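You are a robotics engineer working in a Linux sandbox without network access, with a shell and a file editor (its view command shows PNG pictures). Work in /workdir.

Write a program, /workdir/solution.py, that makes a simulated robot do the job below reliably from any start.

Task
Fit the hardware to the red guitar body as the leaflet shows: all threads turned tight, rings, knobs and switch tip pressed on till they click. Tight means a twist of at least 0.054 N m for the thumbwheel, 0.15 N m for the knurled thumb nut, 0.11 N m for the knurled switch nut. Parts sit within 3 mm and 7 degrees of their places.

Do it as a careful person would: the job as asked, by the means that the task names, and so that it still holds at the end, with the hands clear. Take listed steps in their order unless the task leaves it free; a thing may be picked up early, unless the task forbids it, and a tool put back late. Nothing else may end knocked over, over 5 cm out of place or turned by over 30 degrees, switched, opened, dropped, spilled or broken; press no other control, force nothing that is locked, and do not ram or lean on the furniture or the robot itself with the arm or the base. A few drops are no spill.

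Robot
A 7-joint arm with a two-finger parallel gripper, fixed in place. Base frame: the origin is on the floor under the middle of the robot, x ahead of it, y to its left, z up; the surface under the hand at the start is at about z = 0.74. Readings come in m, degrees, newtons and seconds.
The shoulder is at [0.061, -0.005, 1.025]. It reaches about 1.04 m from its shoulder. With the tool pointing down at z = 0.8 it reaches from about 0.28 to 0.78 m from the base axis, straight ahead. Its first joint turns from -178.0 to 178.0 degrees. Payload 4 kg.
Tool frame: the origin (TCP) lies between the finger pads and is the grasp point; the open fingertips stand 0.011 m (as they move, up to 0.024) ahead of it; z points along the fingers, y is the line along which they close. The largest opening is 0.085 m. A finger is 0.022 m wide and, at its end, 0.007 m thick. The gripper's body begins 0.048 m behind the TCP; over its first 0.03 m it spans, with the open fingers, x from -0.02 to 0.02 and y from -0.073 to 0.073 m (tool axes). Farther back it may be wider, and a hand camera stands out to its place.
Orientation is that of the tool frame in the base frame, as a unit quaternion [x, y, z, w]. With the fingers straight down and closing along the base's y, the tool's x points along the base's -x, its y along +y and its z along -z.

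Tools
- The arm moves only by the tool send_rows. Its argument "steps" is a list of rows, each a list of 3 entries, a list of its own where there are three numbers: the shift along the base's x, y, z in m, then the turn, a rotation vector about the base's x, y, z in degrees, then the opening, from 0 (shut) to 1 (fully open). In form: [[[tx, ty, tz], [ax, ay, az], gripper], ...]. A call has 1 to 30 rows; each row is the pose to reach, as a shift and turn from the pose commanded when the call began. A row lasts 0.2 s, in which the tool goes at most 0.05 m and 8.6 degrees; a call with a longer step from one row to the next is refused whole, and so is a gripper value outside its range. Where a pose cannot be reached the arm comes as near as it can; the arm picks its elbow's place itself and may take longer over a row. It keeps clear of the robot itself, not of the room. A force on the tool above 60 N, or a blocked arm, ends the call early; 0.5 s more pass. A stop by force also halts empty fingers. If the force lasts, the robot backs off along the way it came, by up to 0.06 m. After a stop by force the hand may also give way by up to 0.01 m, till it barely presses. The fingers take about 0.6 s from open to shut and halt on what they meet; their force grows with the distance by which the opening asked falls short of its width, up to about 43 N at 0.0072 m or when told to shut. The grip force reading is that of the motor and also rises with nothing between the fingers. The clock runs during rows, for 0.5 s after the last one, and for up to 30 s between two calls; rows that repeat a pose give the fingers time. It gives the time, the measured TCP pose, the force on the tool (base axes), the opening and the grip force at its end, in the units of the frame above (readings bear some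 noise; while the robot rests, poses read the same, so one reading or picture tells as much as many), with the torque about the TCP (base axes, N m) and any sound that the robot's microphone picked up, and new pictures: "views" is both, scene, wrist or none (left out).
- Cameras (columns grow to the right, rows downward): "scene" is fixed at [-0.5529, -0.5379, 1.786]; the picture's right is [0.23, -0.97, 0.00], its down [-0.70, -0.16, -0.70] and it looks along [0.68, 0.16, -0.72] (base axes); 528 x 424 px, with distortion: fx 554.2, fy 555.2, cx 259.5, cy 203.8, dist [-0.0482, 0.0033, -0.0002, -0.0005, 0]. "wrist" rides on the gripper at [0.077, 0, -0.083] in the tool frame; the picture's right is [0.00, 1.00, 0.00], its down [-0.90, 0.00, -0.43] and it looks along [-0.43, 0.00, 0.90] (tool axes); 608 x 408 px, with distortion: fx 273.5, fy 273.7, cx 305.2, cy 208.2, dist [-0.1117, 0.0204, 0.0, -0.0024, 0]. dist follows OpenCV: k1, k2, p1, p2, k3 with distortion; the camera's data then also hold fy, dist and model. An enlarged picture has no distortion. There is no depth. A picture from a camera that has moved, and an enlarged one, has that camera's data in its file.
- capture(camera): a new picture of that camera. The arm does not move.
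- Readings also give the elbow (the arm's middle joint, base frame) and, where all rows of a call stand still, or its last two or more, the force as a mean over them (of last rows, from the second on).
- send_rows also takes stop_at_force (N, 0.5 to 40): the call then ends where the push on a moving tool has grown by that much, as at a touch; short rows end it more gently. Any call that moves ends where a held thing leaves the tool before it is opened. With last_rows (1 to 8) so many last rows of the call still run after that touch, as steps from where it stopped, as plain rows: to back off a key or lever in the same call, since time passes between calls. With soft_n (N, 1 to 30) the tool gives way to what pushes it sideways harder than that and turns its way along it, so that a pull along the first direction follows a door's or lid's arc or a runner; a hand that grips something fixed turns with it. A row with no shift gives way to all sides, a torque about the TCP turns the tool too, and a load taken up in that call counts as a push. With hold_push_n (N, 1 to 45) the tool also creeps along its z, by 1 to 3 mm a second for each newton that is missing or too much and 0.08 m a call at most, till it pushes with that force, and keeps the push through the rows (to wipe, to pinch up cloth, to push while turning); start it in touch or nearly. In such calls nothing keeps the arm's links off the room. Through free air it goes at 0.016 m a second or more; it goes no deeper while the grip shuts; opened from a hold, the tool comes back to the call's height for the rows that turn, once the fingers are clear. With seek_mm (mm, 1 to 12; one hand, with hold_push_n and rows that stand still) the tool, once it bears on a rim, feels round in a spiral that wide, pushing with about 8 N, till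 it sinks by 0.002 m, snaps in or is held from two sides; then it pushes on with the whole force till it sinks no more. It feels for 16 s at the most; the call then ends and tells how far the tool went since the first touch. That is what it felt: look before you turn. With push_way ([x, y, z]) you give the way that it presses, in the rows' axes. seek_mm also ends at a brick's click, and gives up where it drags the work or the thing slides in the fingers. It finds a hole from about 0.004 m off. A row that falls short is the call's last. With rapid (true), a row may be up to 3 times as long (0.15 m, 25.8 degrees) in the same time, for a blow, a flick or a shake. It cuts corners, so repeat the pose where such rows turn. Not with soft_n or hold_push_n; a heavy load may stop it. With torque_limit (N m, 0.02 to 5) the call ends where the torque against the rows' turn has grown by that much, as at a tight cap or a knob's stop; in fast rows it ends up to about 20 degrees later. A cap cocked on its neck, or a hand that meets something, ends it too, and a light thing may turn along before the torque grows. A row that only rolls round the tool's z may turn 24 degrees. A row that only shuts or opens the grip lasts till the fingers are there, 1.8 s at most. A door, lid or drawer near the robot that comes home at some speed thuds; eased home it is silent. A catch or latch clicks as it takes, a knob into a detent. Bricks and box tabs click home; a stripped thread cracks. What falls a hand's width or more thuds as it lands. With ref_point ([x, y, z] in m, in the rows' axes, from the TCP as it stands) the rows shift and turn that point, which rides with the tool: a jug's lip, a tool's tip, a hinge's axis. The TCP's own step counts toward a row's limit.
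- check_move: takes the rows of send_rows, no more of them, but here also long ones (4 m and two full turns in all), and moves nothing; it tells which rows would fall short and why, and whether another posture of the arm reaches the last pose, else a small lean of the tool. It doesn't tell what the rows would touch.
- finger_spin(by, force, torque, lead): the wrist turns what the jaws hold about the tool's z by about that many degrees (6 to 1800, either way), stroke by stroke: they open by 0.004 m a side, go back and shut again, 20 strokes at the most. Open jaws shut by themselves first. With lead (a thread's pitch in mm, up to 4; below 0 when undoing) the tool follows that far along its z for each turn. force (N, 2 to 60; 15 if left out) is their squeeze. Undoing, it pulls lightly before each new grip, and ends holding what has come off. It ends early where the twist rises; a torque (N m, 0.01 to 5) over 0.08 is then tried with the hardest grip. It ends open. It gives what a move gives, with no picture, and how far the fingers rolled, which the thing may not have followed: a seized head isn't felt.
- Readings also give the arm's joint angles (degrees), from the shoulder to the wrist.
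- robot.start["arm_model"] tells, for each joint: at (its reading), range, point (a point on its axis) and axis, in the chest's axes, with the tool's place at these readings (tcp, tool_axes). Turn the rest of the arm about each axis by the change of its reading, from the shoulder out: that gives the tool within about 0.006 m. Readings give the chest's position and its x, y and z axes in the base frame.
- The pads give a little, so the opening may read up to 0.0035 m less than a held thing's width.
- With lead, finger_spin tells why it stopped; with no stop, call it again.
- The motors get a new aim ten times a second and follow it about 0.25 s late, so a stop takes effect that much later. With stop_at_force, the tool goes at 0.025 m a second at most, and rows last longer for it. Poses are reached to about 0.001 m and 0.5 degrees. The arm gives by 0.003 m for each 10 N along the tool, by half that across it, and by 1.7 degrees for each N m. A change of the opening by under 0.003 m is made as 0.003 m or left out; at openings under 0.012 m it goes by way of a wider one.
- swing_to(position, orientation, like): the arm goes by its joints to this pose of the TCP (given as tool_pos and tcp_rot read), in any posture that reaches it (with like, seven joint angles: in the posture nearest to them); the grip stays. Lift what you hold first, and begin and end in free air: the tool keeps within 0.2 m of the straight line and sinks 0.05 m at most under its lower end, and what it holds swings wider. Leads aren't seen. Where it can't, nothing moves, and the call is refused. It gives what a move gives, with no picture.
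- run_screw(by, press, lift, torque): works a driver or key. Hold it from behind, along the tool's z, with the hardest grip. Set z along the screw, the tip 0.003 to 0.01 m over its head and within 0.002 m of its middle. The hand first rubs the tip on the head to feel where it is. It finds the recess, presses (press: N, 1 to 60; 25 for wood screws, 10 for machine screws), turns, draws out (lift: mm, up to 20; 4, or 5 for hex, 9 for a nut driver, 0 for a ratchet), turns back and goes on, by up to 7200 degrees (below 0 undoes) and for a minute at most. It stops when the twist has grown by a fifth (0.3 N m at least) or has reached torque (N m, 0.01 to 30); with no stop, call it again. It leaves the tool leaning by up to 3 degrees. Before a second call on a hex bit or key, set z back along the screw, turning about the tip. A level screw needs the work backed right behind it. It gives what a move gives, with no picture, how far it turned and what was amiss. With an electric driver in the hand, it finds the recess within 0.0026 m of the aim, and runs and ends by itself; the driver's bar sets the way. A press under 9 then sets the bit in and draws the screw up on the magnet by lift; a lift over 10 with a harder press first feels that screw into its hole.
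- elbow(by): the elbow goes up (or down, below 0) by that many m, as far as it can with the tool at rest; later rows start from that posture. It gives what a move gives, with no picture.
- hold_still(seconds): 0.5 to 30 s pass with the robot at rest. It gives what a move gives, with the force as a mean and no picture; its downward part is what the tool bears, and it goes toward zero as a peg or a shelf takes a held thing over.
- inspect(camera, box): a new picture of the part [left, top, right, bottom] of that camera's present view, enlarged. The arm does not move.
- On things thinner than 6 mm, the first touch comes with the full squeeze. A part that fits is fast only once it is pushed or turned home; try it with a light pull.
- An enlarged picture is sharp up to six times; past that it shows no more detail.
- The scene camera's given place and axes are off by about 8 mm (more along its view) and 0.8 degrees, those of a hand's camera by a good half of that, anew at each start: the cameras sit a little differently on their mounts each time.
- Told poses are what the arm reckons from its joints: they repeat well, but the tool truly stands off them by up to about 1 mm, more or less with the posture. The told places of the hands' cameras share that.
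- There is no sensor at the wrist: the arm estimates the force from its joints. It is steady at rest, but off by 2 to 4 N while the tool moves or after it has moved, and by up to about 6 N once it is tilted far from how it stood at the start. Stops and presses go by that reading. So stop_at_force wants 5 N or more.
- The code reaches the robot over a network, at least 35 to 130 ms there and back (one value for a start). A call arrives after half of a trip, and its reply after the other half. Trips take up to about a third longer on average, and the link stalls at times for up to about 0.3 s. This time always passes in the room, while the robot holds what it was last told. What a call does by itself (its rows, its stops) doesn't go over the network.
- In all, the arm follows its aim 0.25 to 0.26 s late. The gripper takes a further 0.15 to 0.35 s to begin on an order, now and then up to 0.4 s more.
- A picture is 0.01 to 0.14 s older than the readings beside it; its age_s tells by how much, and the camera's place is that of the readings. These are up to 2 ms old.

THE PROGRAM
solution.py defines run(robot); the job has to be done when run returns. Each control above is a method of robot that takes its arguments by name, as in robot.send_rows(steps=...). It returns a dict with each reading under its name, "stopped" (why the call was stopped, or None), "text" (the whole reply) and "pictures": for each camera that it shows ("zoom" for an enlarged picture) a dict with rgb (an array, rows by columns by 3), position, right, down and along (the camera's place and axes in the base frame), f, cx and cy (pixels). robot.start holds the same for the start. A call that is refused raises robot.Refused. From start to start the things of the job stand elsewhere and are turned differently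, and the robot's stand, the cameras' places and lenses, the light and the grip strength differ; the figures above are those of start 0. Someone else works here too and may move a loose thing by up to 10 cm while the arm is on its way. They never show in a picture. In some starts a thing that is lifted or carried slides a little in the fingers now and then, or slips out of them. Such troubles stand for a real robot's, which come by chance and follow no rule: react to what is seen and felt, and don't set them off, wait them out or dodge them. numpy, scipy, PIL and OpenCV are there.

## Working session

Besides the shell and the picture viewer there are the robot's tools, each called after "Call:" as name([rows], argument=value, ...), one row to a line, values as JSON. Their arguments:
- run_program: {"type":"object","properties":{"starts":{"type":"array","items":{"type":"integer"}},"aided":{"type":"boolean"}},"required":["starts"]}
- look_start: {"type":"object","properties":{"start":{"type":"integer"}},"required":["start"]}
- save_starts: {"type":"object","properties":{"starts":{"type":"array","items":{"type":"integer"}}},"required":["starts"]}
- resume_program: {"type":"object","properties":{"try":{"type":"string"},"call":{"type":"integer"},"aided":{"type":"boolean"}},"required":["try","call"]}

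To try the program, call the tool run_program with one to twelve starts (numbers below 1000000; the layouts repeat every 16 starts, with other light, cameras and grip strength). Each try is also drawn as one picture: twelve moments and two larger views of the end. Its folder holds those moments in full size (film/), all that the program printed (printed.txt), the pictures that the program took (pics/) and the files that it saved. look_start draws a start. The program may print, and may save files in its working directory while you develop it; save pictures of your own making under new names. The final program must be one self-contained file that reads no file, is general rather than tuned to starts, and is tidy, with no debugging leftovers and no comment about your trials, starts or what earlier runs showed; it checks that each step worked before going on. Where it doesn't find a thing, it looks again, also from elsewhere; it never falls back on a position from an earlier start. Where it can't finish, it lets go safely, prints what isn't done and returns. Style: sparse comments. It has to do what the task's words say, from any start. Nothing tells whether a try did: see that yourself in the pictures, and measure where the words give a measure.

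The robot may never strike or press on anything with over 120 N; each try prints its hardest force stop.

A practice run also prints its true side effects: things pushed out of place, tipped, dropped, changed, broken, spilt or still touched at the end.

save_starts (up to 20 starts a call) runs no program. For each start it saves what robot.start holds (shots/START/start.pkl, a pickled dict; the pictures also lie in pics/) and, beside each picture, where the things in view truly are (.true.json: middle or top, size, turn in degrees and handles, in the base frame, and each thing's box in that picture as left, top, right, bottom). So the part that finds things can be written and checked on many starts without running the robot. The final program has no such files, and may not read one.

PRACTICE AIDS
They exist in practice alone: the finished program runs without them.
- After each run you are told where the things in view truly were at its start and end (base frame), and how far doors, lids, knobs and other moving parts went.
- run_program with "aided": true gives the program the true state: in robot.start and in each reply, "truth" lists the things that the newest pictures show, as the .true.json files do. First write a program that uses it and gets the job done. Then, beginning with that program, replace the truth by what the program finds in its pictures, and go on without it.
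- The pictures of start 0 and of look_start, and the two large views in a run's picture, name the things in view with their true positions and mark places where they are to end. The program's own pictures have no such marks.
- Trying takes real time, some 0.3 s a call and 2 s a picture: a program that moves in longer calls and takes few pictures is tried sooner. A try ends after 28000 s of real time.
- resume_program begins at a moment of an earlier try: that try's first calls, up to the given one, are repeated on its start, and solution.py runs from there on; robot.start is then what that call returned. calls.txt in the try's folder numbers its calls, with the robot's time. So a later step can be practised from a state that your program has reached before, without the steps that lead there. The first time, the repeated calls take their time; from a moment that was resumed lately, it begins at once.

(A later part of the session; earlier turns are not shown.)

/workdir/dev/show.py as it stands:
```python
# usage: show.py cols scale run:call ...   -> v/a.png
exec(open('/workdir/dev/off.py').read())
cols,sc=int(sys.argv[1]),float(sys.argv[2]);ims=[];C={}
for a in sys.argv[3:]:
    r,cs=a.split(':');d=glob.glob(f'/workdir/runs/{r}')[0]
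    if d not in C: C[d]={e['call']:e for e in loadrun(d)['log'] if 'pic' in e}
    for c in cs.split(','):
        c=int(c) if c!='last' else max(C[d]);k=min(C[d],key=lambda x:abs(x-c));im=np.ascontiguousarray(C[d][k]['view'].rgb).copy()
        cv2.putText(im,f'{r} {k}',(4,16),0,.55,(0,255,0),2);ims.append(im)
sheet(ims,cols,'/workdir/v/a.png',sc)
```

```bash
cd /workdir; cat src/80_bench.py src/47_hunt.py
```

```text
# ---------------------------------------------------------------- looking round and moving about

PATIENCE = 9000  # seconds


class Bench:
    """Knows where things are, and moves the hand among them."""

    def __init__(self, robot):
        self.robot, self.hand = robot, Hand(robot)
        self.table, self.body, self.leaflet = None, None, (-0.3, 0.27)
        self.loose, self.fitted, self.held, self.placed = [], [], None, None
        self.grip, self.failed_grips, self.fumbles, self.returns = None, [], 0, 0
        self.last_seen, self.doubts = None, []

    @property
    def load(self):
        return carried(self.held.pose, self.held.kind.corners) if self.held else np.zeros((0, 3))

    @property
    def known(self):
        return self.loose + self.fitted + ([self.held] if self.held else [])

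    @property
    def missing(self):
        return [kind for kind in KINDS if sum(part.kind is kind for part in self.known) < kind.count]

    def relief(self, *without):
        """The ground without some loose parts; whatever they lie on counts as firm."""
        loose = [part for part in self.loose if part not in without]
        firm = [part for part in loose if any(other.lies_on(part) for other in without)]
        return Relief(self.table, self.leaflet, self.body, self.fitted + firm, [part for part in loose if part not in firm])

    def floor_under(self, part):
        heights = self.relief(*self.loose).heights(carried(part.pose, part.kind.corners), 0)
        return float(np.percentile(heights, 60, method="lower"))

    def lost(self, part, why):
        """Forgets a part, to be looked for round where it was, and gives the setback to raise."""
        self.last_seen = self.hand.pose[:3, 3] if part is self.held else part.middle
        self.loose = [other for other in self.loose if other is not part]
        self.held = None
        return Setback(f"the {part.kind.name} {why}")

    def doubted(self, part, why):
        """Forgets a part that may never have been there; the next sighting at that place must be a better one."""
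        self.doubts.append(part.middle)
        return self.lost(part, why)

    def mind_time(self):
        if self.hand.reply["clock"] > PATIENCE:
            raise Defeat("it takes too long")

    def spot_body(self):
        """The body's rough pose, seen from above where the scene camera shows it or else from other places."""
        hand, scene = self.hand, self.robot.start["pictures"]["scene"]
        spots = [carried(rough_body(View(scene, told_pose(scene)))[1], [-0.02, -0.03, 0])]
        for spot in spots + [carried(about(2, a), [0.48, 0, TABLE_Z + BODY_HEIGHT]) for a in (0, -45, -90, 45, 90)]:
            hand.swing(hand.aimed(spot, 0.42, hand.bearing(spot), 25.5))
            score, body = rough_body(hand.wrap(hand.zoom(np.zeros(2), np.full(2, np.inf))))
            if score > 0.25:
                return body
        raise Defeat("the guitar body is nowhere to be seen")

    def find_body(self):
        """Measures the body's pose and the hand camera's mount from all round."""
        hand, body = self.hand, self.spot_body()
        views, poses = [], []
        for x, distance, yaw, lean in [(0, 0.26, 0, 10), (-0.09, 0.25, 80, 0), (0.09, 0.25, 80, 5),
                                       (-0.09, 0.25, -80, 5), (0.09, 0.25, -80, 0), (0, 0.21, 0, -5)]:
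            hand.follow([hand.aimed(carried(body, [x, 0, 0]), distance, heading(body[:3, 1]) + yaw, lean)])
            view = hand.look(carried(body, padded(box([-0.065, 0.065], [-0.036, 0.036], [0]), 0.012 if views else 0.03)))
            score, pose = locate_body(view, body)
            if score > 0.45:
                if not views:
                    body = level(np.r_[pose[:2, 3], body[2, 3]], heading(pose[:3, 0]))
                views.append(view)
                poses.append(pose)
        if len(views) < 4:
            raise Setback("the body's cavities are not seen")
        mount, body, error = calibrate(views, poses)
        if error > MM:
            raise Setback("the views of the body disagree")
        hand.mount, self.body, self.table = mount, body, lifted(body, -BODY_HEIGHT)

    def move_body(self, body):
        """Takes a new pose for the body, and for all that it carries."""
        for part in self.fitted + [part for part in self.loose if part.on_body] + [self.placed] * bool(self.placed):
            part.pose = body @ inverse(self.body) @ part.pose
        self.body = body

    def check_body(self):
        """Looks at the whole body, and follows it if it has slid."""
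        fittings = np.array([np.r_[at, 0] * MM for at in FITTINGS])
        self.travel(self.viewpoint(carried(self.body, [-0.03, -0.02, 0]), 0.33, 0, 22))
        view = self.look(carried(self.body, padded(fittings, 0.03)))
        view.screens = []
        found = locate_body(view, self.body, heights=(0, 7))[1]
        guesses = self.body, level(np.r_[found[:2, 3], self.body[2, 3]], heading(found[:3, 0]))
        fits = [refine([view], BODY_FEATURES, guess, (1.5, 1.5, 0.01, 0.01, 0.01, 0.6)) for guess in guesses]
        score, body = max(((support([view], BODY_FEATURES, fit), fit) for fit in fits), key=lambda fit: fit[0])
        slid = np.linalg.norm(carried(body - self.body, fittings), axis=1).max()
        if slid > 0.0015 and score > max(0.4, support([view], BODY_FEATURES, self.body) + 0.1):
            self.move_body(body)

    def overlook(self, target, tiles, half):
        """Views of tiles of the table from a pose above them."""
        self.travel(target)
        return [self.look(carried(self.table, box([x - half[0], x + half[0]], [y - half[1], y + half[1]], [0])))
                for x, y in tiles]

    def survey(self, kinds=KINDS + RESTS):
        """Finds the loose parts and their rests beside the body and in front of it."""
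        self.hand.order = FULL_OPENING
        found, sides = [], []
        for x, y, lean in ((-0.345, 0.06, 25.5), (-0.015, -0.19, 12), (0.315, 0.06, 25.5)):
            above = self.hand.aimed(carried(self.table, [x, y, 0]), 0.42, heading(self.table[:3, 1]), lean)
            if y > 0:
                views = self.overlook(above, [(x, y + shift) for shift in (-0.18, 0, 0.18)], (0.15, 0.1))
                found += sightings(views, kinds, self.table @ frame([x, y, 0]), (0.13, 0.27))
                sides += views
            else:
                views = self.overlook(above, [(x - 0.12, -0.16), (x + 0.12, -0.16)], (0.14, 0.09))
                found += sightings(views, kinds, self.table @ frame([x, -0.16, 0]), (0.21, 0.045))
        self.leaflet = leaflet_sides(sides, self.table)
        self.loose = [part for part in self.loose if part.on_body or part.views or part.kind not in kinds]
        self.loose += sifted(found, self.known)

    def take_stock(self):
        """Surveys again, and looks on the body for what is then missing."""
        kinds = [kind for kind in KINDS if kind not in self.missing]
        self.survey(kinds + RESTS)
        for kind, x in product(kinds, (-0.11, 0.07)):
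            if kind in self.missing:
                self.scan(kind, x, 0, 0)

    def scan(self, kind, x, y, yaw):
        """Looks widely round a place for a part that lies flat, on the table or on the body."""
        above = self.viewpoint(carried(self.table, [x, y, 0]), 0.36, yaw, 22)
        views = self.overlook(above, [(x, y - 0.06), (x, y + 0.06)], (0.14, 0.08))
        relief, found = self.relief(), []
        for surface in [self.table] + [lifted(self.table, BODY_HEIGHT)] * bool(abs(x + 0.02) < 0.33):
            found += [part for part in sightings(views, [kind], surface @ frame([x, y, 0]), (0.125, 0.125), 0.06)
                      if abs(self.floor_under(part) - surface[2, 3]) < 0.022 and not relief.behind_leaflet(part.middle)]
        for part in sifted(found, self.known):
            self.hunt(kind, *carried(inverse(self.table), part.middle)[:2], yaw, 0.025)

    def hunt(self, kind, x, y, yaw, half=0.065):
        """Looks close to a place for a part in any attitude, from above and then from the sides."""
        relief, spot, found = self.relief(), carried(self.table, [x, y, 0]), []
        spot[2] = relief.heights(spot, 0)
        self.travel(self.viewpoint(spot, 0.28, yaw, 25))
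        ring = spot + np.c_[circle(2 * (half + kind.radius)), np.zeros(36)]
        hunt = Hunt(self.look(ring), kind, relief, self.known)
        for poses in islice(hunt.suspects(spot, half), 3):
            side_views = []
            for turn in (-60, 60):
                self.travel(self.viewpoint(poses[0][:3, 3], 0.21, turn, -5))
                side_views.append(self.view_of(poses[0], kind, 0.025))
            part = hunt.confirmed(poses, side_views)
            part.score -= 0.06 * min(3, sum(np.linalg.norm(part.middle - place) < 0.015 for place in self.doubts))
            found.append(part)
            if part.score > 0.75:
                break
        best = max(found, key=lambda part: part.score, default=None)
        if best and best.score > (0.58 if yaw else 0.66):
            self.loose.append(best)

    def search(self, kind):
        """Looks where a part was last seen, then ever farther from there, then all over again from other sides."""
        self.hand.order = FULL_OPENING
        wide = [(x, y) for y in (-0.09, 0.1) for x in (-0.36, -0.14, 0.08, 0.31)] + [(-0.36, 0.27), (0.31, 0.27)]
        close = [(x, y) for x in np.arange(-0.41, 0.4, 0.13) for y in np.arange(-0.14, 0.3, 0.13)
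                 if y < LEAFLET_FOOT or not self.leaflet[0] < x < self.leaflet[1]]
        looks = [(self.scan, at, 0.6) for at in wide] + [(self.hunt, at, 1.0) for at in close]
        if self.last_seen is not None:
            near = carried(inverse(self.table), self.last_seen)[:2]
            looks = [(self.scan, near, 0.0), (self.hunt, near, 0.0)] + looks
            looks.sort(key=lambda look: look[2] * np.linalg.norm(near - look[1]))
        rounds = sorted(product((0, 70, -70), enumerate(looks)), key=lambda r: r[1][0] * (5 if r[0] else 1))
        for yaw, (_, (look, at, _)) in rounds:
            self.mind_time()
            try:
                look(kind, *at, yaw)
            except Setback as setback:
                print(f"Passing over a place: {setback}.")
            if kind not in self.missing:
                return
        trouble, self.doubts = Setback if self.doubts else Defeat, []
        raise trouble(f"a {kind.name} is nowhere to be seen")

    def headroom(self, relief, tool):
        """By how much a pose must rise for the hand and its load to be well clear."""
        hand = self.hand
        if self.held:
            need = max(relief.intrusion(tool, [hand.width], 6), relief.depth(carried(tool, self.load), 6)) + 0.01
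        else:
            need = relief.intrusion(tool, np.linspace(*sorted((hand.order, hand.width)), 3), 6) + 0.022
        return max(0.0, need)

    def route(self, goal):
        """The way to a pose, low over what is in the way and round the leaflet."""
        hand, relief, load = self.hand, self.relief(), self.load
        opening = max(hand.order, hand.width)

        def detour(T):
            x, y, _ = carried(relief.back, T[:3, 3])
            side = min(0, self.leaflet[0] - 0.13 - x) if x < 0 else max(0, self.leaflet[1] + 0.13 - x)
            aside = frame(self.table[:3, 0] * side * (y > 0.15)) @ T
            return [aside, frame(-self.table[:3, 1] * max(0, y - 0.04)) @ aside]

        def raised(poses):
            need = np.array([self.headroom(relief, T) for T in poses])
            s = np.cumsum([0] + [np.linalg.norm((a - b)[:2, 3]) + 0.003 for a, b in zip(poses, poses[1:])])
            z = np.array([T[2, 3] for T in poses])
            slack = (np.abs(s[:, None] - s) - 0.02).clip(0) + 1.0 * (need == 0)
            rise = ((z + need - slack).max(1) - z).clip(0)
            return [hand.within_reach(lifted(T, h)) for T, h in zip(poses, rise)]
        start = hand.pose
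        out, back = detour(start), detour(goal)
        wanted = min([0.015] + [relief.gap(T, opening, load) - 0.002 for T in (start, goal)])
        routes = []
        for way in ([], [out[1], back[1]], out + back[::-1]):
            poses = raised(hand.path([start] + way + [goal]))
            routes.append((min(wanted, *(relief.gap(T, opening, load) for T in poses)), poses))
            if routes[-1][0] >= wanted:
                break
        gap, poses = max(routes, key=lambda route: route[0])
        if gap < min(wanted, 0) - 0.003:
            raise Setback("there is no way round the leaflet")
        return poses + [goal, goal]

    def travel(self, goal):
        hand = self.hand
        for _ in range(2):
            if hand.flipped and not self.held:
                hand.unflip()
            hand.follow(self.route(goal))
            if self.held or not hand.flipped:
                return

    def look(self, points):
        view = self.hand.look(points)
        view.screens = [(part.kind.shape, part.pose) for part in self.fitted]
        return view

    def view_of(self, pose, kind, margin=0.008):
        return self.look(padded(carried(pose, kind.corners), margin))

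    def viewpoint(self, target, distance, yaw, lean):
        """A free pose from which to see the target."""
        relief, hand = self.relief(), self.hand
        for back, turn in product((0, 0.04, 0.09, 0.16), (0, -30, 30, -60, 60)):
            T = hand.aimed(target, distance + back, hand.bearing(target) + yaw + turn, lean)
            if relief.gap(T, hand.order) > 0.015 and relief.intrusion(T, [hand.order], 6) < -0.01 and hand.keeps_clear(T):
                return T
        raise Setback("there is no room to look from")


# ---------------------------------------------------------------- finding a part that has tumbled

def attitudes(kind):
    """Ways in which a part can be tipped against a line of sight, and how likely they are."""
    rolls = range(-45, 46, 15) if kind is GUARD else range(0, 91 if kind.reversible else 181, 15)
    pitches = range(-42, 43, 14) if kind.period else (0,)
    return [(about(0, pitch) @ about(1, roll) @ inverse(kind.middle), 1 - 0.004 * abs(pitch))
            for roll, pitch in product(rolls, pitches)]


def distinct(kind, poses, count):
    """The first few poses that differ from each other."""
    ends = [(0, 0, 0), (0, 0, kind.height)] + [(0, y * kind.length / 2, 0) for y in (-1, 1) if kind.period]
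    kept = []
    for pose in poses:
        marks = carried(pose, ends)
        if all(np.linalg.norm(marks[:, None] - other, axis=2).min(1).max() > 0.003 + kind.radius / 10
               or pose[:3, 2] @ known[:3, 2] < 0.95 for known, other in kept):
            kept.append((pose, marks))
            if len(kept) == count:
                break
    return [pose for pose, _ in kept]


class Hunt:
    """Searches a view from above for a part in any attitude, among known parts."""

    def __init__(self, view, kind, relief, known):
        self.view, self.kind, self.relief, self.eye = view, kind, relief, view.camera[:3, 3]
        self.turn, self.full = np.degrees(0.001 / kind.radius), len(kind.shape.edges(UP)[0])
        self.familiar = np.zeros(view.clear.shape, np.uint8)
        scenery = [(BODY_FEATURES, relief.body, 1), (BODY_LINES, relief.body, 2), (TABLE_LINES, relief.table, 2)]
        for shape, pose, margin in scenery + [(part.kind.shape, part.pose, 1) for part in known]:
            radius = round(margin * MM * view.f / (self.eye[2] - pose[2, 3]))
            for u, v in np.clip(view.project(self.edges(shape, pose)), -99, 9999).round().astype(int).tolist():
                cv2.circle(self.familiar, (u, v), radius, 1, -1)

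    def edges(self, shape, pose):
        return carried(pose, shape.edges(carried(inverse(pose), self.eye))[0])

    def explained(self, points):
        i = np.clip(self.view.project(points).round(), 0, self.view.size - 1).astype(int)
        return self.familiar[i[..., 1], i[..., 0]]

    def strange_edges(self, points):
        rgb, seen = self.view.rectified(points)
        strength = np.hypot(*(np.linalg.norm(cv2.Sobel(rgb, cv2.CV_32F, *d), axis=2) for d in ((1, 0), (0, 1))))
        crest = strength / (cv2.dilate(strength, np.ones((3, 3))) + 1e-6)
        return edge_field(rgb, seen, soft=5) * np.sqrt(crest) * (1 - 0.75 * self.explained(points))

    def plausible(self, pose):
        """Whether the colours inside a pose's outline could be the part's, and it is not a drawing on the leaflet."""
        kind = self.kind
        if self.relief.behind_leaflet(carried(pose, UP * kind.height / 2)):
            return False
        scale = (0.9, 0.91, 1) if kind is RING else (0.8, 0.8, 0.6)
        rgb, seen = self.view.rectified(carried(pose, kind.shape.solids[0].upper[::3] * scale))
        if not seen.any() or np.mean(red(rgb[seen].T)) > 0.3:
            return False
        return kind.tint is None or kind.tint(np.median(rgb[seen], 0))

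    def glimpses(self, centre, half):
        """Rough poses within half of a point, the likeliest first."""
        kind = self.kind
        ground = self.relief.heights(grid(*(c + np.linspace(-half, half, 25) for c in centre[:2])), 0)
        heights = np.array([np.percentile(ground, 97) + 0.012 + kind.radius / 3, ground.min() + 0.003])
        facing = frame(self.eye, rotation(arc(UP, unit(self.eye - centre))))
        near, far = (self.eye[2] - heights) / facing[2, 2]
        depths = np.linspace(near, far, int(2 + (far - near) / min(0.025, 0.0007 / kind.radius)))
        step = np.clip(kind.radius / 16, 0.0006, 0.0018)
        radius, inner = int(1.1 * np.hypot(kind.radius, kind.height / 2) / step) + 3, int(half / step)
        n = fft.next_fast_len(2 * (inner + radius) + 1)
        span = (np.arange(n) - inner - radius) * step
        planes = [facing @ frame(-depth * UP) for depth in depths]
        spectra = fft.fft2(np.complex64([self.strange_edges(carried(plane, grid(span, span))) for plane in planes]))
        peaks = []
        for attitude, odds in attitudes(kind):
            points, tangents = kind.shape.edges(carried(inverse(attitude), UP * depths.mean()))
            points, tangents = carried(attitude, points), tangents @ attitude[:3, :3].T
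            broadside = np.abs(tangents[:, 2]) < 0.85
            points, tangents = (points / (1 - points[:, 2:] / depths.mean()))[broadside], tangents[broadside]
            for yaw in np.arange(0, 360, np.degrees(1.8 * step / kind.radius) if kind.period else 12):
                turn = about(2, yaw)
                template = edge_template(carried(turn, points), carried(turn, tangents), step, radius)
                scores = fft.ifft2(spectra * np.conj(fft.fft2(template, (n, n)))).real
                scores = scores[:, :2 * inner + 1, :2 * inner + 1]
                i, row, col = np.unravel_index(scores.argmax(), scores.shape)
                pose = planes[i] @ frame(np.r_[col - inner, row - inner, 0] * step) @ turn @ attitude
                peaks.append((scores.max() * odds * len(points) ** 0.3, pose))
        return (pose for _, pose in sorted(peaks, key=lambda peak: -peak[0]) if self.plausible(pose))

    def merit(self, views, pose, weight=1.0):
        """The evidence of a pose's edges, less where it is buried, afloat or on known edges."""
        kind, slack = self.kind, 0.004 if len(views) > 1 else 0.015
        corners, edges = carried(pose, kind.corners), self.edges(kind.shape, pose)
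        buried = np.mean(self.relief.heights(corners, 0) - corners[:, 2] > slack)
        afloat = max(0.0, -self.relief.depth(carried(pose, kind.inside), 3) - slack)
        borrowed = max(0.0, self.explained(edges).mean() - 0.45)
        hits = edge_hits(views, kind.shape, pose, 1.5)
        share = min(len(hits) / len(views) / self.full, 1.3) ** weight
        return 0.35 + (hits.mean() - 0.35) * share - 0.5 * buried - 20 * afloat - borrowed if len(hits) > 15 else 0.0

    def grounded(self, pose):
        """Poses flat on the ground that the view could take for this one."""
        kind, middle = self.kind, carried(pose, UP * self.kind.height / 2)
        if kind.period:
            yaw = heading(pose[:3, 1]) - 90
        else:
            yaw = heading(pose[:3, 2])
        floors = np.percentile(self.relief.heights(carried(pose, kind.inside), 0), (30, 80), method="lower")
        for floor, lying, turn in product(set(floors.round(3)), kind.postures[:3 - kind.reversible], (0, 180)):
            if not turn or posture(lying) == 1 and not kind.reversible or kind.period == 360:
                z = floor + (lying @ kind.middle)[2, 3]
                spot = self.eye + (middle - self.eye) * (z - self.eye[2]) / (middle[2] - self.eye[2])
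                yield level(np.r_[spot[:2], floor], yaw + turn) @ lying

    def narrowed(self, views, poses, spread, count):
        """The best few of the poses, fitted with a spread along and across the line of sight."""
        def fitted(pose):
            sight = rotation(arc(UP, unit(self.eye - pose[:3, 3])))
            return refine(views, self.kind.shape, pose, spread, self.kind.middle @ frame(rot=pose[:3, :3].T @ sight))
        return distinct(self.kind, sorted(map(fitted, poses), key=lambda pose: -self.merit(views, pose)), count)

    def suspects(self, centre, half):
        """Groups of likely poses, one for each spot that is worth a closer look."""
        poses = distinct(self.kind, self.glimpses(centre, half), 40)
        poses = self.narrowed([self.view], poses, (0.7, 0.7, 4, 5, 5, self.turn), 20)
        while poses and self.merit([self.view], poses[0], 0.3) > 0.5:
            close = [np.linalg.norm((pose - poses[0])[:2, 3]) < 0.025 for pose in poses]
            yield [pose for pose, near in zip(poses, close) if near]
            poses = [pose for pose, near in zip(poses, close) if not near]

    def confirmed(self, poses, side_views):
        """The part in the pose that views from the side bear out best."""
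        views = [self.view] + side_views
        flat = distinct(self.kind, [flat for pose in poses[:4] for flat in self.grounded(pose)], 16)
        poses = (self.narrowed(views, poses, (0.7, 0.7, 6, 3, 3, self.turn / 2), 5)
                 + self.narrowed(views, flat, (2, 2, 1, 1, 1, self.turn), 3))
        pose, = self.narrowed(views, poses, (1, 1, 1.5, 6, 6, self.turn), 1)
        centre, back = pose @ self.kind.middle, inverse(self.kind.middle)
        poses = [centre @ about(1, roll) @ back for roll in range(0, 360, 30 if self.kind in (BRIDGE, TAILPIECE) else 180)]
        for count in (3, 1):
            poses = self.narrowed(views, poses, (1, 1, 1, 6, 6, self.turn), count) + [pose]
        pose = max(poses, key=lambda pose: self.merit(views, pose))
        part = Part(self.kind, self.kind.plain(pose), views)
        part.views, part.score = views, self.merit(views, pose, 0.3) * self.plausible(pose)
        return part
```

```bash
cd /workdir; python3 dev/show.py 3 1 '041_start124:1124,1130,1134,1136,1138,1139' ; cat dev/off.py | head -70
```

```text
import glob,pickle,time,sys,os
exec(''.join(open(f).read() for f in sorted(glob.glob('/workdir/src/*.py'))))
np.set_printoptions(precision=2,suppress=True,linewidth=170)
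class Lazy(dict):
    def __missing__(e,k):
        if k!='view': raise KeyError(k)
        p=dict(e['pic'])
        if 'jpg' in p: p['rgb']=cv2.imdecode(np.frombuffer(p['jpg'],np.uint8),1)
        return View(p,e['camera'],e['tool'],e['opening'])
def loadrun(d):
    D=pickle.load(open(d+'/log.pkl','rb'));D['log']=[Lazy(e) for e in D['log']]
    return D
def survey_dir(s): return sorted(d for n in('008','009','010') for d in glob.glob(f'/workdir/runs/{n}_start{s}'))[-1]
def sheet(ims,cols,out,sc=1):
    H=max(i.shape[0] for i in ims);W=max(i.shape[1] for i in ims);rows=(len(ims)+cols-1)//cols
    o=np.zeros((H*rows,W*cols,3),np.uint8)
    for k,i in enumerate(ims): o[k//cols*H:k//cols*H+i.shape[0],k%cols*W:k%cols*W+i.shape[1]]=np.clip(i,0,255)
    if sc!=1: o=cv2.resize(o,None,fx=sc,fy=sc,interpolation=cv2.INTER_AREA)
    cv2.imwrite(out,o[:,:,::-1])
def overlay(view,items,colour=(0,255,0)):
    im=np.ascontiguousarray(view.rgb).copy()
    for shape,pose in items:
        p,_=shape.edges(carried(inverse(pose),view.camera[:3,3]));uv=view.project(carried(pose,p))
        for u in uv[view.shows(uv)]: cv2.circle(im,tuple(int(a) for a in np.round(u*16)),10,colour,-1,cv2.LINE_AA,4)
    return im
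class FakeRobot:
    Refused=KeyError
    def __init__(s,S):
        s.start=dict(S['reply']);s.start['arm_model']=S['arm_model'];s.start['pictures']=dict(wrist=dict(S['lens'],rgb=np.zeros((408,608,3),np.uint8)))
    def check_move(s,**k): return dict(text='')
def parts_of(S):
    K={k.name:k for k in KINDS+RESTS}
    def mk(n,P,c,s):
        p=Part(K[n],P,[]);p.colour,p.score=c,s;return p
    return [[mk(*a) for a in S['parts'][g]] for g in('loose','fitted','held')]
def fitter(d,c):
    S=pickle.load(open(f'/workdir/runs/{d}/state_{c}.pkl','rb'));f=Fitter(FakeRobot(S))
    f.body,f.table,f.hand.mount,f.leaflet,f.hand.order=S['body'],S['table'],S['mount'],S['leaflet'],S['order']
    f.loose,f.fitted,held=parts_of(S);f.held=held[0] if held else None
    return f
def put(f,T,w=None):
    f.hand.reply['tool_pos']=T[:3,3].tolist();f.hand.reply['tcp_rot']=Rotation.from_matrix(T[:3,:3]).as_quat().tolist()
    if w is not None: f.hand.reply['grip_width']=w
def rel(b,P):
    Q=inverse(b)@P;return f"{(Q[:3,3]*1e3).round(1)} z{Q[:3,2]} y{Q[:3,1]}"
```

View /workdir/v/a.png

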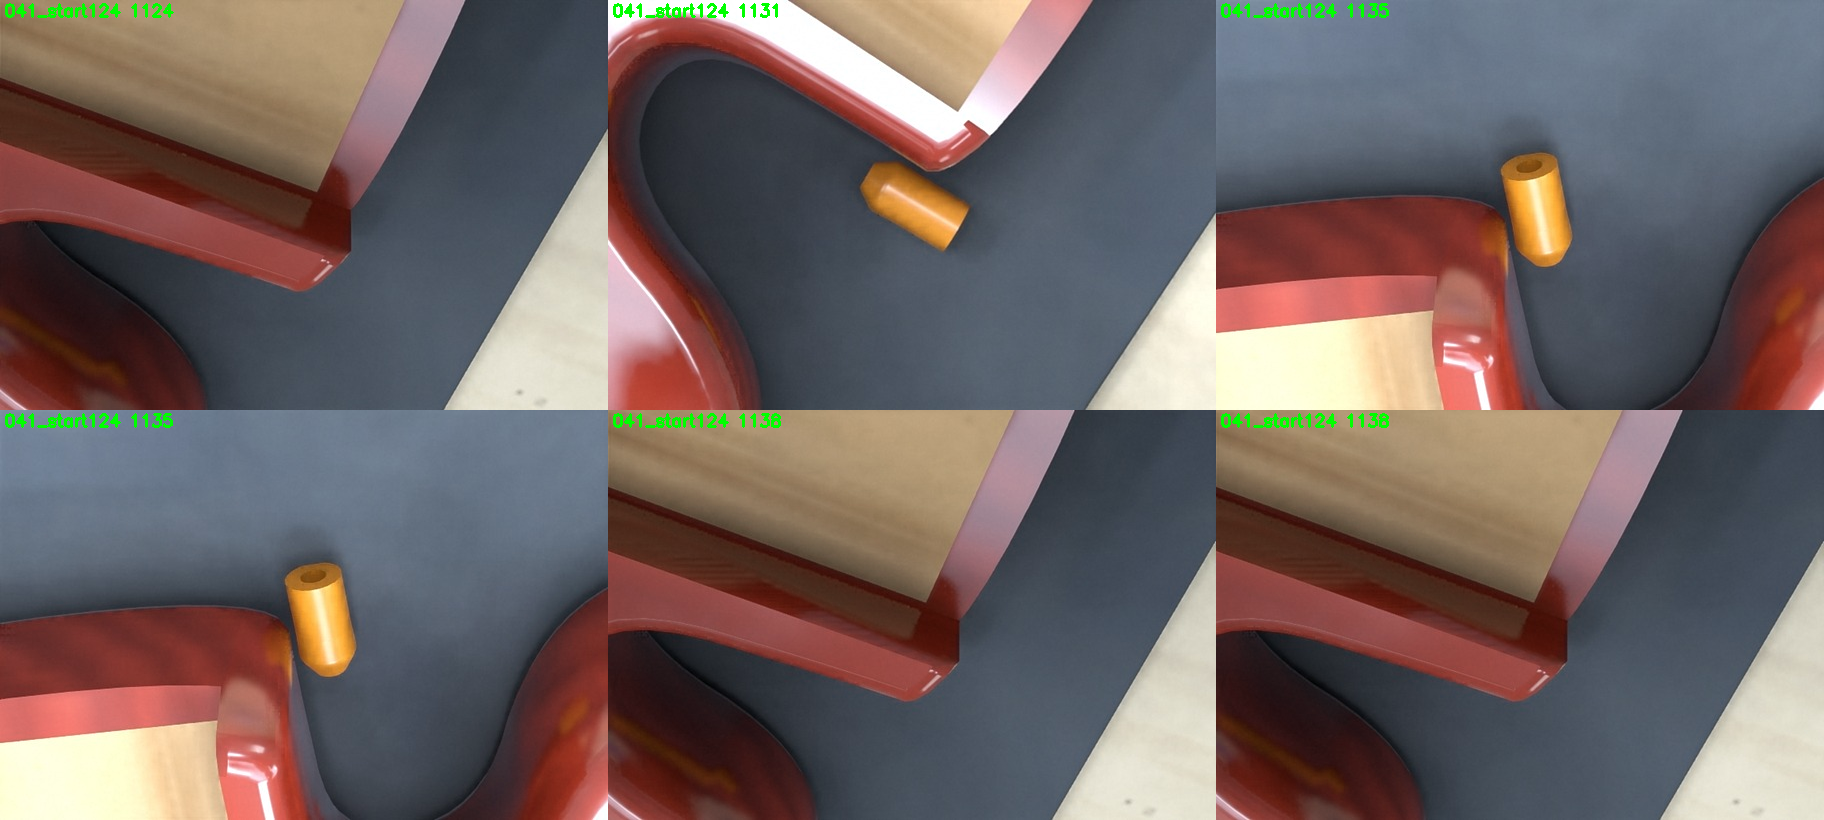

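```bash
cd /workdir; grep -n "=====\|DROP" runs/041_start112/printed.txt | head -30; awk 'NR>=1' runs/041_start112/printed.txt | sed -n '/===== thumb nut/,$p' | grep -v "^loc\|suspect" | cut -c1-200 | sed -n 20,150p
```

```text
6:===== thumbwheel (-89, 37)
24:===== thumbwheel (-89, -37)
43:===== switch washer (129, 92)
57:===== tailpiece (-133, 0)
63:DROP tailpiece [-237.6   89.4   81.8] t=404 w=10
91:===== switch nut (129, 92)
114:===== thumb nut (-133, 41)
138:===== thumb nut (-133, -41)
144:DROP thumb nut [-236.3   -9.3   82. ] t=1017 w=12
   #390 fing by=14 torque=0.25 lead=0.05 p[-132.7   43.6   36.5] F[2.6 0.5 0.3] w31.2 j=52,-23 the twist at the wrist rose to the torque asked for {'fingers rolled': 1.0, 'strokes': 2}
 [393] tighten True calls 85
 [397] sits True [-0.4 -0.4  1. ] rot[-0.4  0.  -0.1] sup 0.91
== done at call 397 t=997
===== thumb nut (-133, -41)
 [397] hindrance None
 [400] watch [-383.3   63.2    0.2] rot[  0.    0.  -22.7] sup 0.90
 [401] approach thumb nut final=True risk=0.0 cost=0.0 tilt=0 width=21 open=32 held=[ 0.  -0.  26.2]
   #403 send stop_a=8 p[-382.6   62.8  -19.9] F[1.4 0.9 2.3] w32.4 j=65,-8  
 [405] grasp w=20.8 g=67
DROP thumb nut [-236.3   -9.3   82. ] t=1017 w=12
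 [408] insert FAILED sup [0.87, 0.9]
Setback: the arm was held up on its way (the held thing left the tool).
Also, the thumb nut has slipped out of the fingers.
 [426] hunt [-259.9  -30.7    0. ] found [('thumb nut', '[-259.4  -30.5   -0.1] rot[ -0.8   0.2 148.7]', 0.93)]
  FOUND score 0.93 tilt 1 no truth
 [426] scan [-236.3   -9.3    0. ] found [('thumb nut', '[-259.4  -30.5   -0.1] rot[ -0.8   0.2 148.7]', 0.93)]
 [426] hindrance ring
 [429] watch FAILED sup [0.11, 0.11]
 [429] approach FAILED sup [0.11, 0.11]
Setback: the ring is not where it was.
 [434] hindrance None
 [437] watch [-259.7  -30.5   -0.1] rot[   0.     0.  -139.7] sup 0.93
 [440] watch [-259.6  -30.4    0.1] rot[  0.    0.  -28.8] sup 0.99
 [441] approach thumb nut final=False risk=0.0 cost=9.1 tilt=30 width=21 open=32 held=[-10.8   0.   26.7]
   #443 send stop_a=8 p[-263.6  -33.3  -13.7] F[0.  3.4 5. ] w31.6 j=37,-118  
 [444] grasp FAILED sup [0.94, 0.99]
Setback: the thumb nut has something in the fingers' way.
 [462] hunt [-259.9  -30.6    0. ] found [('thumb nut', '[-259.7  -30.5   -0. ] rot[-0.   0.  34.6]', 1.01)]
  FOUND score 1.01 tilt 0 no truth
 [462] scan [-259.6  -30.4    0. ] found [('thumb nut', '[-259.7  -30.5   -0. ] rot[-0.   0.  34.6]', 1.01)]
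 [462] hindrance None
 [465] watch [-259.6  -30.6   -0. ] rot[-0.   0.1 68.4] sup 0.85
 [466] approach thumb nut final=False risk=0.0 cost=9.3 tilt=30 width=21 open=32 held=[10.8 -0.  26.7]
   #468 send stop_a=8 p[-265.1  -34.2  -13.8] F[0.7 2.9 6.4] w32.0 j=66,36  
 [469] grasp FAILED sup [0.88, 0.85]
Setback: the thumb nut has something in the fingers' way.
 [486] take_stock ['ring', 'thumb nut']
 [500] hunt [-259.7  -30.6    0. ] found [('thumb nut', '[-259.6  -30.5   -0.2] rot[-0.1  0.3 50.9]', 1.01)]
  FOUND score 1.01 tilt 0 no truth
 [500] scan [-259.6  -30.6    0. ] found [('thumb nut', '[-259.6  -30.5   -0.2] rot[-0.1  0.3 50.9]', 1.01)]
 [500] hindrance None
 [504] watch [-259.7  -30.4   -0.2] rot[-0.   0.  71.8] sup 0.91
 [505] approach thumb nut final=False risk=0.0 cost=9.8 tilt=46 width=21 open=32 held=[-12.9  -0.   25.3]
   #507 send stop_a=8 p[-266.5  -39.9  -15.2] F[ 2.7  1.2 -0.9] w32.8 j=23,-121 row 11: touch 
 [508] grasp FAILED sup [0.9, 0.91]
Setback: the thumb nut has something in the fingers' way.
 [526] hunt [-259.8  -30.6    0. ] found [('thumb nut', '[-259.7  -30.5   -0. ] rot[ -0.4   0.1 153.7]', 0.99)]
  FOUND score 0.99 tilt 0 no truth
 [526] scan [-259.7  -30.4    0. ] found [('thumb nut', '[-259.7  -30.5   -0. ] rot[ -0.4   0.1 153.7]', 0.99)]
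 [526] hindrance None
 [528] push_body False predicted [0. 0. 0.] rot[0. 0. 0.]
   #533 send stop_a=6 p[-259.4  -30.   -12.4] F[-0.2  0.6  1.5] w0.0 j=43,-10 row 18: touch 
   #534 send hold_p=6 p[-259.6  -29.9  -12.5] F[-1.6  1.   5.6] w0.0 j=43,-10  
   #535 send hold_p=6 stop_a=12 p[-283.8   -3.9  -12.4] F[-4.  -0.6  4.5] w0.0 j=48,-10  
 [536] approach FAILED sup [0.92, 0.94]
Setback: the thumb nut had to be given more room.
 [554] hunt [-278.3   -6.5    0. ] found [('thumb nut', '[-278.2   -6.3   -0.2] rot[-0.1  0.2 40.7]', 0.96)]
  FOUND score 0.96 tilt 0 true [-278.1   -5.5    5. ] tilt 180 off 1
 [554] scan [-285.1   -5.     0. ] found [('thumb nut', '[-278.2   -6.3   -0.2] rot[-0.1  0.2 40.7]', 0.96)]
 [554] hindrance None
 [557] watch [-278.1   -6.2   -0.1] rot[-0.   0.1 14.5] sup 0.86
 [558] approach thumb nut final=True risk=0.0 cost=0.1 tilt=0 width=21 open=32 held=[-0.   0.  26.5]
   #560 send stop_a=8 p[-278.2   -6.1  -16.2] F[-1.4  0.8  6.3] w32.0 j=46,-8  
 [561] grasp FAILED sup [0.85, 0.86]
Setback: the thumb nut has something in the fingers' way.
 [579] hunt [-278.5   -6.5    0. ] found [('thumb nut', '[-278.    -6.2   -0.2] rot[  0.    0.  -48.6]', 0.97)]
  FOUND score 0.97 tilt 0 no truth
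 [579] scan [-278.1   -6.2    0. ] found [('thumb nut', '[-278.    -6.2   -0.2] rot[  0.    0.  -48.6]', 0.97)]
 [579] hindrance None
 [582] watch [-278.    -6.3   -0.1] rot[  0.    0.  -95.7] sup 0.84
 [583] approach thumb nut final=True risk=0.0 cost=0.2 tilt=0 width=21 open=32 held=[-0.  -0.  26.4]
   #585 send stop_a=8 p[-278.7   -6.4  -16. ] F[-1.4  0.3  2.1] w32.0 j=47,8 row 11: touch 
 [586] grasp FAILED sup [0.85, 0.84]
Setback: the thumb nut has something in the fingers' way.
 [604] hunt [-278.2   -6.4    0. ] found [('thumb nut', '[-278.    -6.3   -0.1] rot[-0.3  0.3 97.8]', 0.96)]
  FOUND score 0.96 tilt 0 true [-277.3   -6.2    5. ] tilt 180 off 1
 [604] scan [-278.    -6.3    0. ] found [('thumb nut', '[-278.    -6.3   -0.1] rot[-0.3  0.3 97.8]', 0.96)]
 [604] hindrance None
 [607] watch [-278.    -6.2   -0. ] rot[ -0.    0.  102.8] sup 0.91
 [608] approach thumb nut final=True risk=0.0 cost=0.2 tilt=0 width=21 open=32 held=[ 0.  -0.  26.4]
   #610 send stop_a=8 p[-278.4   -6.6  -15.9] F[-0.6  0.   3. ] w31.6 j=46,-24 row 11: touch 
 [611] grasp FAILED sup [0.87, 0.91]
Setback: the thumb nut has something in the fingers' way.
 [627] take_stock ['ring', 'thumb nut']
 [641] hunt [-278.3   -6.3    0. ] found [('thumb nut', '[-277.9   -6.2   -0.1] rot[  0.2   0.3 -85. ]', 0.96)]
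  FOUND score 0.96 tilt 0 true [-277.3   -6.2    5. ] tilt 180 off 1
 [641] scan [-278.    -6.2    0. ] found [('thumb nut', '[-277.9   -6.2   -0.1] rot[  0.2   0.3 -85. ]', 0.96)]
 [641] hindrance None
 [642] push_body False predicted [0. 0. 0.] rot[0. 0. 0.]
   #647 send stop_a=6 p[-277.7   -6.1  -12.2] F[0.9 0.5 2.5] w0.0 j=46,5 row 16: touch 
   #648 send hold_p=6 p[-277.7   -5.9  -12.3] F[-0.4  1.1  4.6] w0.0 j=46,5  
   #649 send hold_p=6 stop_a=12 p[-285.3    1.   -12.6] F[-2.4  0.6  5.9] w0.0 j=48,4  
 [650] approach FAILED sup [0.71, 0.85]
Setback: the thumb nut had to be given more room.
 [668] hunt [-280.4   -2.1    0. ] found [('thumb nut', '[-279.9   -1.8   -0.2] rot[-0.   0.  73.4]', 0.96)]
  FOUND score 0.96 tilt 0 no truth
 [668] scan [-285.7    1.5    0. ] found [('thumb nut', '[-279.9   -1.8   -0.2] rot[-0.   0.  73.4]', 0.96)]
 [668] hindrance None
 [671] watch [-279.9   -1.7   -0. ] rot[ 0.   0.  -2.1] sup 0.82
 [672] approach thumb nut final=True risk=0.0 cost=0.3 tilt=0 width=21 open=32 held=[ 0.   0.  26.2]
   #674 send stop_a=8 p[-279.5   -1.   -16. ] F[-1.5  0.5  6.6] w32.4 j=47,38  
 [675] grasp FAILED sup [0.85, 0.82]
Setback: the thumb nut has something in the fingers' way.
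 [693] hunt [-280.4   -2.1    0. ] found [('thumb nut', '[-280.2   -1.7   -0.2] rot[  0.4   1.5 -29. ]', 0.98)]
  FOUND score 0.98 tilt 2 no truth
 [693] scan [-279.9   -1.7    0. ] found [('thumb nut', '[-280.2   -1.7   -0.2] rot[  0.4   1.5 -29. ]', 0.98)]
 [693] hindrance None
 [696] watch [-279.8   -1.8   -0. ] rot[  0.    0.  -85.8] sup 0.83
 [699] watch [-279.9   -1.8   -0.1] rot[  0.    0.  -43.3] sup 0.91
 [700] approach thumb nut final=True risk=0.0 cost=0.4 tilt=0 width=21 open=32 held=[-0.   0.  26.4]
   #702 send stop_a=8 p[-280.1   -2.2  -19.4] F[-0.4 -0.3  2.1] w31.6 j=47,-27  
 [703] grasp FAILED sup [0.84, 0.91]
Setback: the thumb nut was not gripped.
 [721] hunt [-277.7   -2.3    0. ] found [('thumb nut', '[-277.5   -2.6   -0.1] rot[ -1.5   0.8 123.6]', 0.95)]
  FOUND score 0.95 tilt 1 true [-277.3   -2.     5. ] tilt 180 off 1
 [721] scan [-279.9   -1.8    0. ] found [('thumb nut', '[-277.5   -2.6   -0.1] rot[ -1.5   0.8 123.6]', 0.95)]
 [721] hindrance None
 [724] watch [-277.4   -2.2    0.1] rot[-0.  0. 15.] sup 0.85
 [725] approach thumb nut final=True risk=0.0 cost=0.5 tilt=0 width=21 open=32 held=[ 0.  -0.  26.2]
   #727 send stop_a=8 p[-277.8   -1.2  -16.3] F[-0.7  1.3  6.7] w32.0 j=46,57  
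 [728] grasp FAILED sup [0.87, 0.85]
Setback: the thumb nut has something in the fingers' way.
 [746] hunt [-277.6   -2.6    0. ] found [('thumb nut', '[-277.3   -2.6   -0.1] rot[ -1.    0.6 115.7]', 0.95)]
  FOUND score 0.95 tilt 1 true [-277.3   -2.     5. ] tilt 180 off 1
 [746] scan [-277.4   -2.2    0. ] found [('thumb nut', '[-277.3   -2.6   -0.1] rot[ -1.    0.6 115.7]', 0.95)]
 [746] hindrance None
 [747] push_body False predicted [0. 0. 0.] rot[0. 0. 0.]
   #752 send stop_a=6 p[-277.3   -2.3  -12.3] F[-1.2 -0.4  2. ] w0.0 j=47,7 row 16: touch 
   #753 send hold_p=6 p[-277.3   -2.1  -12.3] F[-2.9  0.   7. ] w0.0 j=47,7  
   #754 send hold_p=6 stop_a=12 p[-284.2    5.3  -12.3] F[-4.1  0.7  8. ] w0.0 j=49,7  
```

```bash
cd /workdir; cat src/50_room.py; sed -n 1,138p src/45_find.py
```

```text
# ---------------------------------------------------------------- free room

def filled(corners, n=7):
    """Points on the surface of a box given by its eight corners."""
    w = np.c_[np.linspace(1, 0, n), np.linspace(0, 1, n)]
    points = np.einsum("ia,jb,kc,abcd->ijkd", w, w, w, corners.reshape(2, 2, 2, 3))
    shell = np.ones((n, n, n), bool)
    shell[1:-1, 1:-1, 1:-1] = False
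    return points[shell]


HAND_BODY = np.vstack([filled(box(*limits) * MM) for limits in [
    ((-36, 36), (-45, 45), (-170, -85)), ((-42, 42), (-42, 42), (-330, -170)),
    ((38, 100), (-16, 16), (-127, -83)), ((38, 82), (-48, 48), (-167, -146)), ((-57, -34), (-20, 20), (-123, -83))]])


@lru_cache(None)
def hand_points(*openings):
    """Points on the fingers' ends, and on the rest of the hand, in the tool frame."""
    pieces = [[filled(piece) for piece in finger_boxes(opening)] for opening in openings]
    return np.vstack([p for each in pieces for p in each[:6]]), np.vstack(pieces[-1][6:] + [HAND_BODY])


LEAFLET_FOOT, LEAFLET_LEAN, LEAFLET_HEIGHT, WALL = 0.173, np.radians(30), 0.27, 0.382


class Relief:
    """The heights of all that stands on the table, on a millimetre grid."""
    CORNER = np.array([-650, -400])

    def __init__(self, table, leaflet, body, fitted, loose=()):
        self.table, self.body, self.back, self.leaflet = table, body, inverse(table), leaflet
        self.z = np.full((900, 1300), TABLE_Z - 0.01, np.float32)
        for surface in (TABLE, MAT):
            self.stand(carried(table, along(*surface, 3)[0]))
        self.stand(carried(table, box(leaflet, (LEAFLET_FOOT - 0.006, WALL), (0, 0.02))))
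        outline = self.cells(carried(body, along(BODY_OUTLINE, 0, 3)[0]))
        cv2.fillPoly(self.z, [outline], body[2, 3])
        cv2.polylines(self.z, [outline], True, body[2, 3], 2)
        for rim, z in [NECK_POCKET] + [(rim, -CAVITY_DEPTH) for rim, _ in RIMS.values()]:
            cv2.fillPoly(self.z, [self.cells(carried(body, along(rim, 0, 1)[0]))], body[2, 3] + z * MM)
        for solid in BODY_FEATURES.solids:
            self.stand(carried(body, solid.corners))
        for part in [*fitted, *loose]:
            pose = lifted(part.pose, 0.0025 * (part in loose and part.kind not in RESTS))
            hole = carried(pose, RING.shape.marks[0][0]) if part.kind is RING else None
            for solid in part.kind.shape.solids:
                self.stand(carried(pose, solid.corners), hole)
        self.grown = {}

    def cells(self, points):
        return np.round(carried(self.back, points)[..., :2] / MM - self.CORNER).astype(np.int32)

    def stand(self, corners, hole=None):
        mask = cv2.fillConvexPoly(np.zeros(self.z.shape, np.uint8), cv2.convexHull(self.cells(corners)), 1)
        if hole is not None:
            cv2.fillConvexPoly(mask, cv2.convexHull(self.cells(hole)), 0)
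        np.maximum(self.z, np.float32(corners[:, 2].max()), out=self.z, where=mask > 0)

    def heights(self, points, margin):
        """The greatest height within margin (mm) of each point."""
        if margin not in self.grown:
            kernel = cv2.getStructuringElement(cv2.MORPH_ELLIPSE if margin < 10 else cv2.MORPH_RECT,
                                               (2 * margin + 1,) * 2)
            self.grown[margin] = cv2.dilate(self.z, kernel)
        cells = np.clip(self.cells(points), 0, np.array(self.z.shape[::-1]) - 1)
        return self.grown[margin][cells[..., 1], cells[..., 0]]

    def depth(self, points, margin):
        return (self.heights(points, margin) - points[:, 2]).max()

    def behind_leaflet(self, point):
        x, y, _ = carried(self.back, point)
        return y > LEAFLET_FOOT and self.leaflet[0] < x < self.leaflet[1]

    def intrusion(self, tool, openings, margin=1):
        """By how much the tool would have to rise to be clear."""
        ends, others = hand_points(*(round(opening, 3) for opening in openings))
        return max(self.depth(carried(tool, ends), margin), self.depth(carried(tool, others), 2 * margin + 1) + 0.003)

    def gap(self, tool, opening, load=np.zeros((0, 3))):
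        """How far the hand and its load keep from the leaflet and the wall behind it."""
        points = np.vstack(hand_points(round(opening, 3)) + (load,))
        x, y, z = carried(self.back @ tool, points).T
        before = (LEAFLET_FOOT - y) * np.cos(LEAFLET_LEAN) + z * np.sin(LEAFLET_LEAN)
        board = np.max([self.leaflet[0] - x, x - self.leaflet[1], before, -before - 0.04, z - LEAFLET_HEIGHT], axis=0)
        return min(board.min(), WALL - y.max())


def leaflet_sides(views, table):
    """Where the leaflet's stand ends to the left and right, along the body."""
    sides = []
    for xs in (np.arange(-0.3, -0.16, MM), np.arange(0.27, 0.13, -MM)):
        field = mosaic_edges(views, carried(table, grid(xs, np.arange(0.19, 0.31, MM))))
        lines = np.flatnonzero(np.percentile(ndimage.maximum_filter1d(field.real, 3), 25, axis=0) > 0.6)
        sides.append(xs[lines[0] if len(lines) else 0])
    return sides


# ---------------------------------------------------------------- finding parts

class Part:
    """A thing of some kind, where it was last seen; sided where its two like faces have been told apart."""

    def __init__(self, kind, pose, views=(), likeness=1.0):
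        self.kind, self.pose, self.views, self.misses, self.hinders, self.sided = kind, pose, [], 0, [], False
        if views:
            self.score = (likeness + support(views, kind.shape, pose)) / 2
            self.colour = colour_of(views, kind, pose)

    @property
    def middle(self):
        return carried(self.pose, UP * self.kind.height / 2)

    @property
    def on_body(self):
        return self.middle[2] > TABLE_Z + 0.025

    def at(self, pose):
        twin = copy(self)
        twin.pose = pose
        return twin

    def gap_to(self, other):
        """The distance between the two parts' outlines as seen from above."""
        a, b = (carried(part.pose, part.kind.corners)[:, :2] for part in (self, other))
        hull = cv2.convexHull(np.float32((a[:, None] - b).reshape(-1, 2) / MM))
        return -cv2.pointPolygonTest(hull, (0, 0), True) * MM

    def lies_on(self, other):
        own, others = (carried(part.pose, part.kind.corners)[:, 2] for part in (self, other))
        return own.min() > others.max() - 0.002 and self.gap_to(other) < -self.kind.width / 2

    def clashes(self, other):
        """Whether the two sightings cannot both be true."""
        kinds = {self.kind, other.kind}
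        if len(kinds) > 1 and (kinds & set(RESTS) or RING in kinds and not kinds & {PAD, PICKUP}):
            return False
        small, large = sorted((self, other), key=lambda part: part.kind.radius)
        outline = carried(large.pose, large.kind.corners)[:, :2] / MM
        inside = cv2.pointPolygonTest(cv2.convexHull(np.float32(outline)), tuple(small.middle[:2] / MM), True)
        return inside > -0.2 * small.kind.width / MM


def mosaic_edges(views, points):
    field = np.zeros(points.shape[:2], np.complex64)
    for view in views:
        rgb, seen = view.rectified(points)
        if seen.any():
            edges = edge_field(rgb, seen, soft=5)
            field = np.where(np.abs(edges) > np.abs(field), edges, field)
    return field


def colour_of(views, kind, pose):
    """Median colour of a part's upper side."""
    scale = {RING: (0.9, 0.91, 1), TIP: (0.5, 0.5, 0.5)}.get(kind, (0.82, 0.82, 1))
    points = carried(pose, kind.shape.solids[0].upper * scale)
    colours = np.vstack([rgb[seen] for rgb, seen in (view.rectified(points) for view in views)])
    return np.median(colours, 0) if len(colours) else np.full(3, np.nan)


def candidates(views, kind, region, half, count):
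    """Likely poses of a kind lying within half (x, y) of a level frame on the surface."""
    step = np.clip(kind.radius / 18, 0.0006, 0.0016)
    points, tangents = kind.shape.edges(carried(inverse(kind.lying), 10 * UP))
    points, tangents = carried(kind.lying, points), tangents @ kind.lying[:3, :3].T
    z = 0.006 if kind is TIP else kind.shape.solids[0].z1 * MM
    face = (np.abs(points[:, 2] - z) < (0.01 if kind is TIP else 0.001)) & (np.abs(tangents[:, 2]) < 0.7)
    period = 180 if kind in RESTS else 360 if kind is TIP else kind.period
    yaws = np.arange(0, period or 1, np.degrees(1.6 * step / kind.radius))
    radius = int(kind.radius / step) + 3
    templates = [edge_template(carried(about(2, a), points[face]), carried(about(2, a), tangents[face]), step, radius)
                 for a in yaws]
    xs, ys = (np.arange(-h - kind.radius, h + kind.radius, step) for h in half)
    field = mosaic_edges(views, carried(region, grid(xs, ys, z + kind.perch)))
    best, turn = np.full(field.shape, -1.0), np.zeros(field.shape)
    for yaw, score in zip(yaws, correlate(field, templates)):
        turn[score > best] = yaw
        best = np.maximum(best, score)
    found = []
    while len(found) < count and best.max() > 0.4:
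        row, col = divmod(best.argmax(), len(xs))
        pose = region @ level([xs[col], ys[row], kind.perch], turn[row, col]) @ kind.lying
        if kind.tint is None or kind.tint(colour_of(views, kind, pose)):
            found.append((best.max(), pose))
        cv2.circle(best, (int(col), int(row)), int(0.008 / step), -1.0, -1)
    return found


def fit_part(views, kind, pose, floor, leeway):
    """Fits a loose part: flat on the floor or on a rest, unless a tilted pose does better by the leeway."""
    pose = kind.plain(pose)
    lying = kind.postures[posture(pose)]
    axes = kind.middle @ frame(rot=lying[:3, :3].T)
    centre = pose @ axes
    turn = min(8.0, np.degrees(0.001 / kind.radius)) if kind.period or posture(pose) == 1 else 0
    snug = (1, 1, 0.25, 0.1, 0.1, turn)
    lowest = min(floor, carried(pose, kind.corners)[:, 2].min()) - 0.001

    def flat(z, yaw=0):
        return level(np.r_[centre[:2, 3], floor + z], heading(centre[:3, 0]) + yaw) @ lying

    def rated(start, spread, bonus):
        fit = refine(views, kind.shape, start, spread, axes)
        sunk = max(0.0, lowest - carried(fit, kind.corners)[:, 2].min())
        return support(views, kind.shape, fit) + bonus - 0.1 * sunk / MM, fit
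    fits = [rated(flat(z), snug, leeway - z) for z in ((0, 0.0013, 0.008) if kind.perch else (0,))]
    if kind in RESTS or kind is TIP:
        fits.append(rated(flat(0, 180), snug, leeway))
    if kind not in RESTS and max(merit for merit, _ in fits) < 0.97:
        fits.append(rated(pose, (1, 1, 2, 3, 3, turn), 0))
        for a in np.arange(6 * (kind in (WHEEL, WASHER))) * np.pi / 3:
            tipped = nudge(np.radians(25 if kind is WHEEL else 12) * np.r_[0, 0, 0, np.cos(a), np.sin(a), 0])
            fits.append(rated(flat(0.004) @ axes @ tipped @ inverse(axes), (0.7, 0.7, 1, 5, 5, 0), 0))
    return kind.plain(max(fits, key=lambda fit: fit[0])[1])


def sightings(views, kinds, region, half, leeway=0.3):
    found = []
    for kind in kinds:
        for likeness, pose in candidates(views, kind, region, half, kind.count + 1):
            if likeness > 0.45:
                found.append(Part(kind, fit_part(views, kind, pose, region[2, 3], leeway), views, likeness))
    return found


def sifted(found, known=()):
    """The best sightings that agree with each other, with what is known and with the number of each kind."""
    kept = list(known)
    for part in sorted(found, key=lambda p: -p.score):
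        have = sum(other.kind is part.kind for other in kept)
        if part.score > 0.6 and have < part.kind.count and not any(part.clashes(other) for other in kept):
            kept.append(part)
    return kept[len(known):]
```

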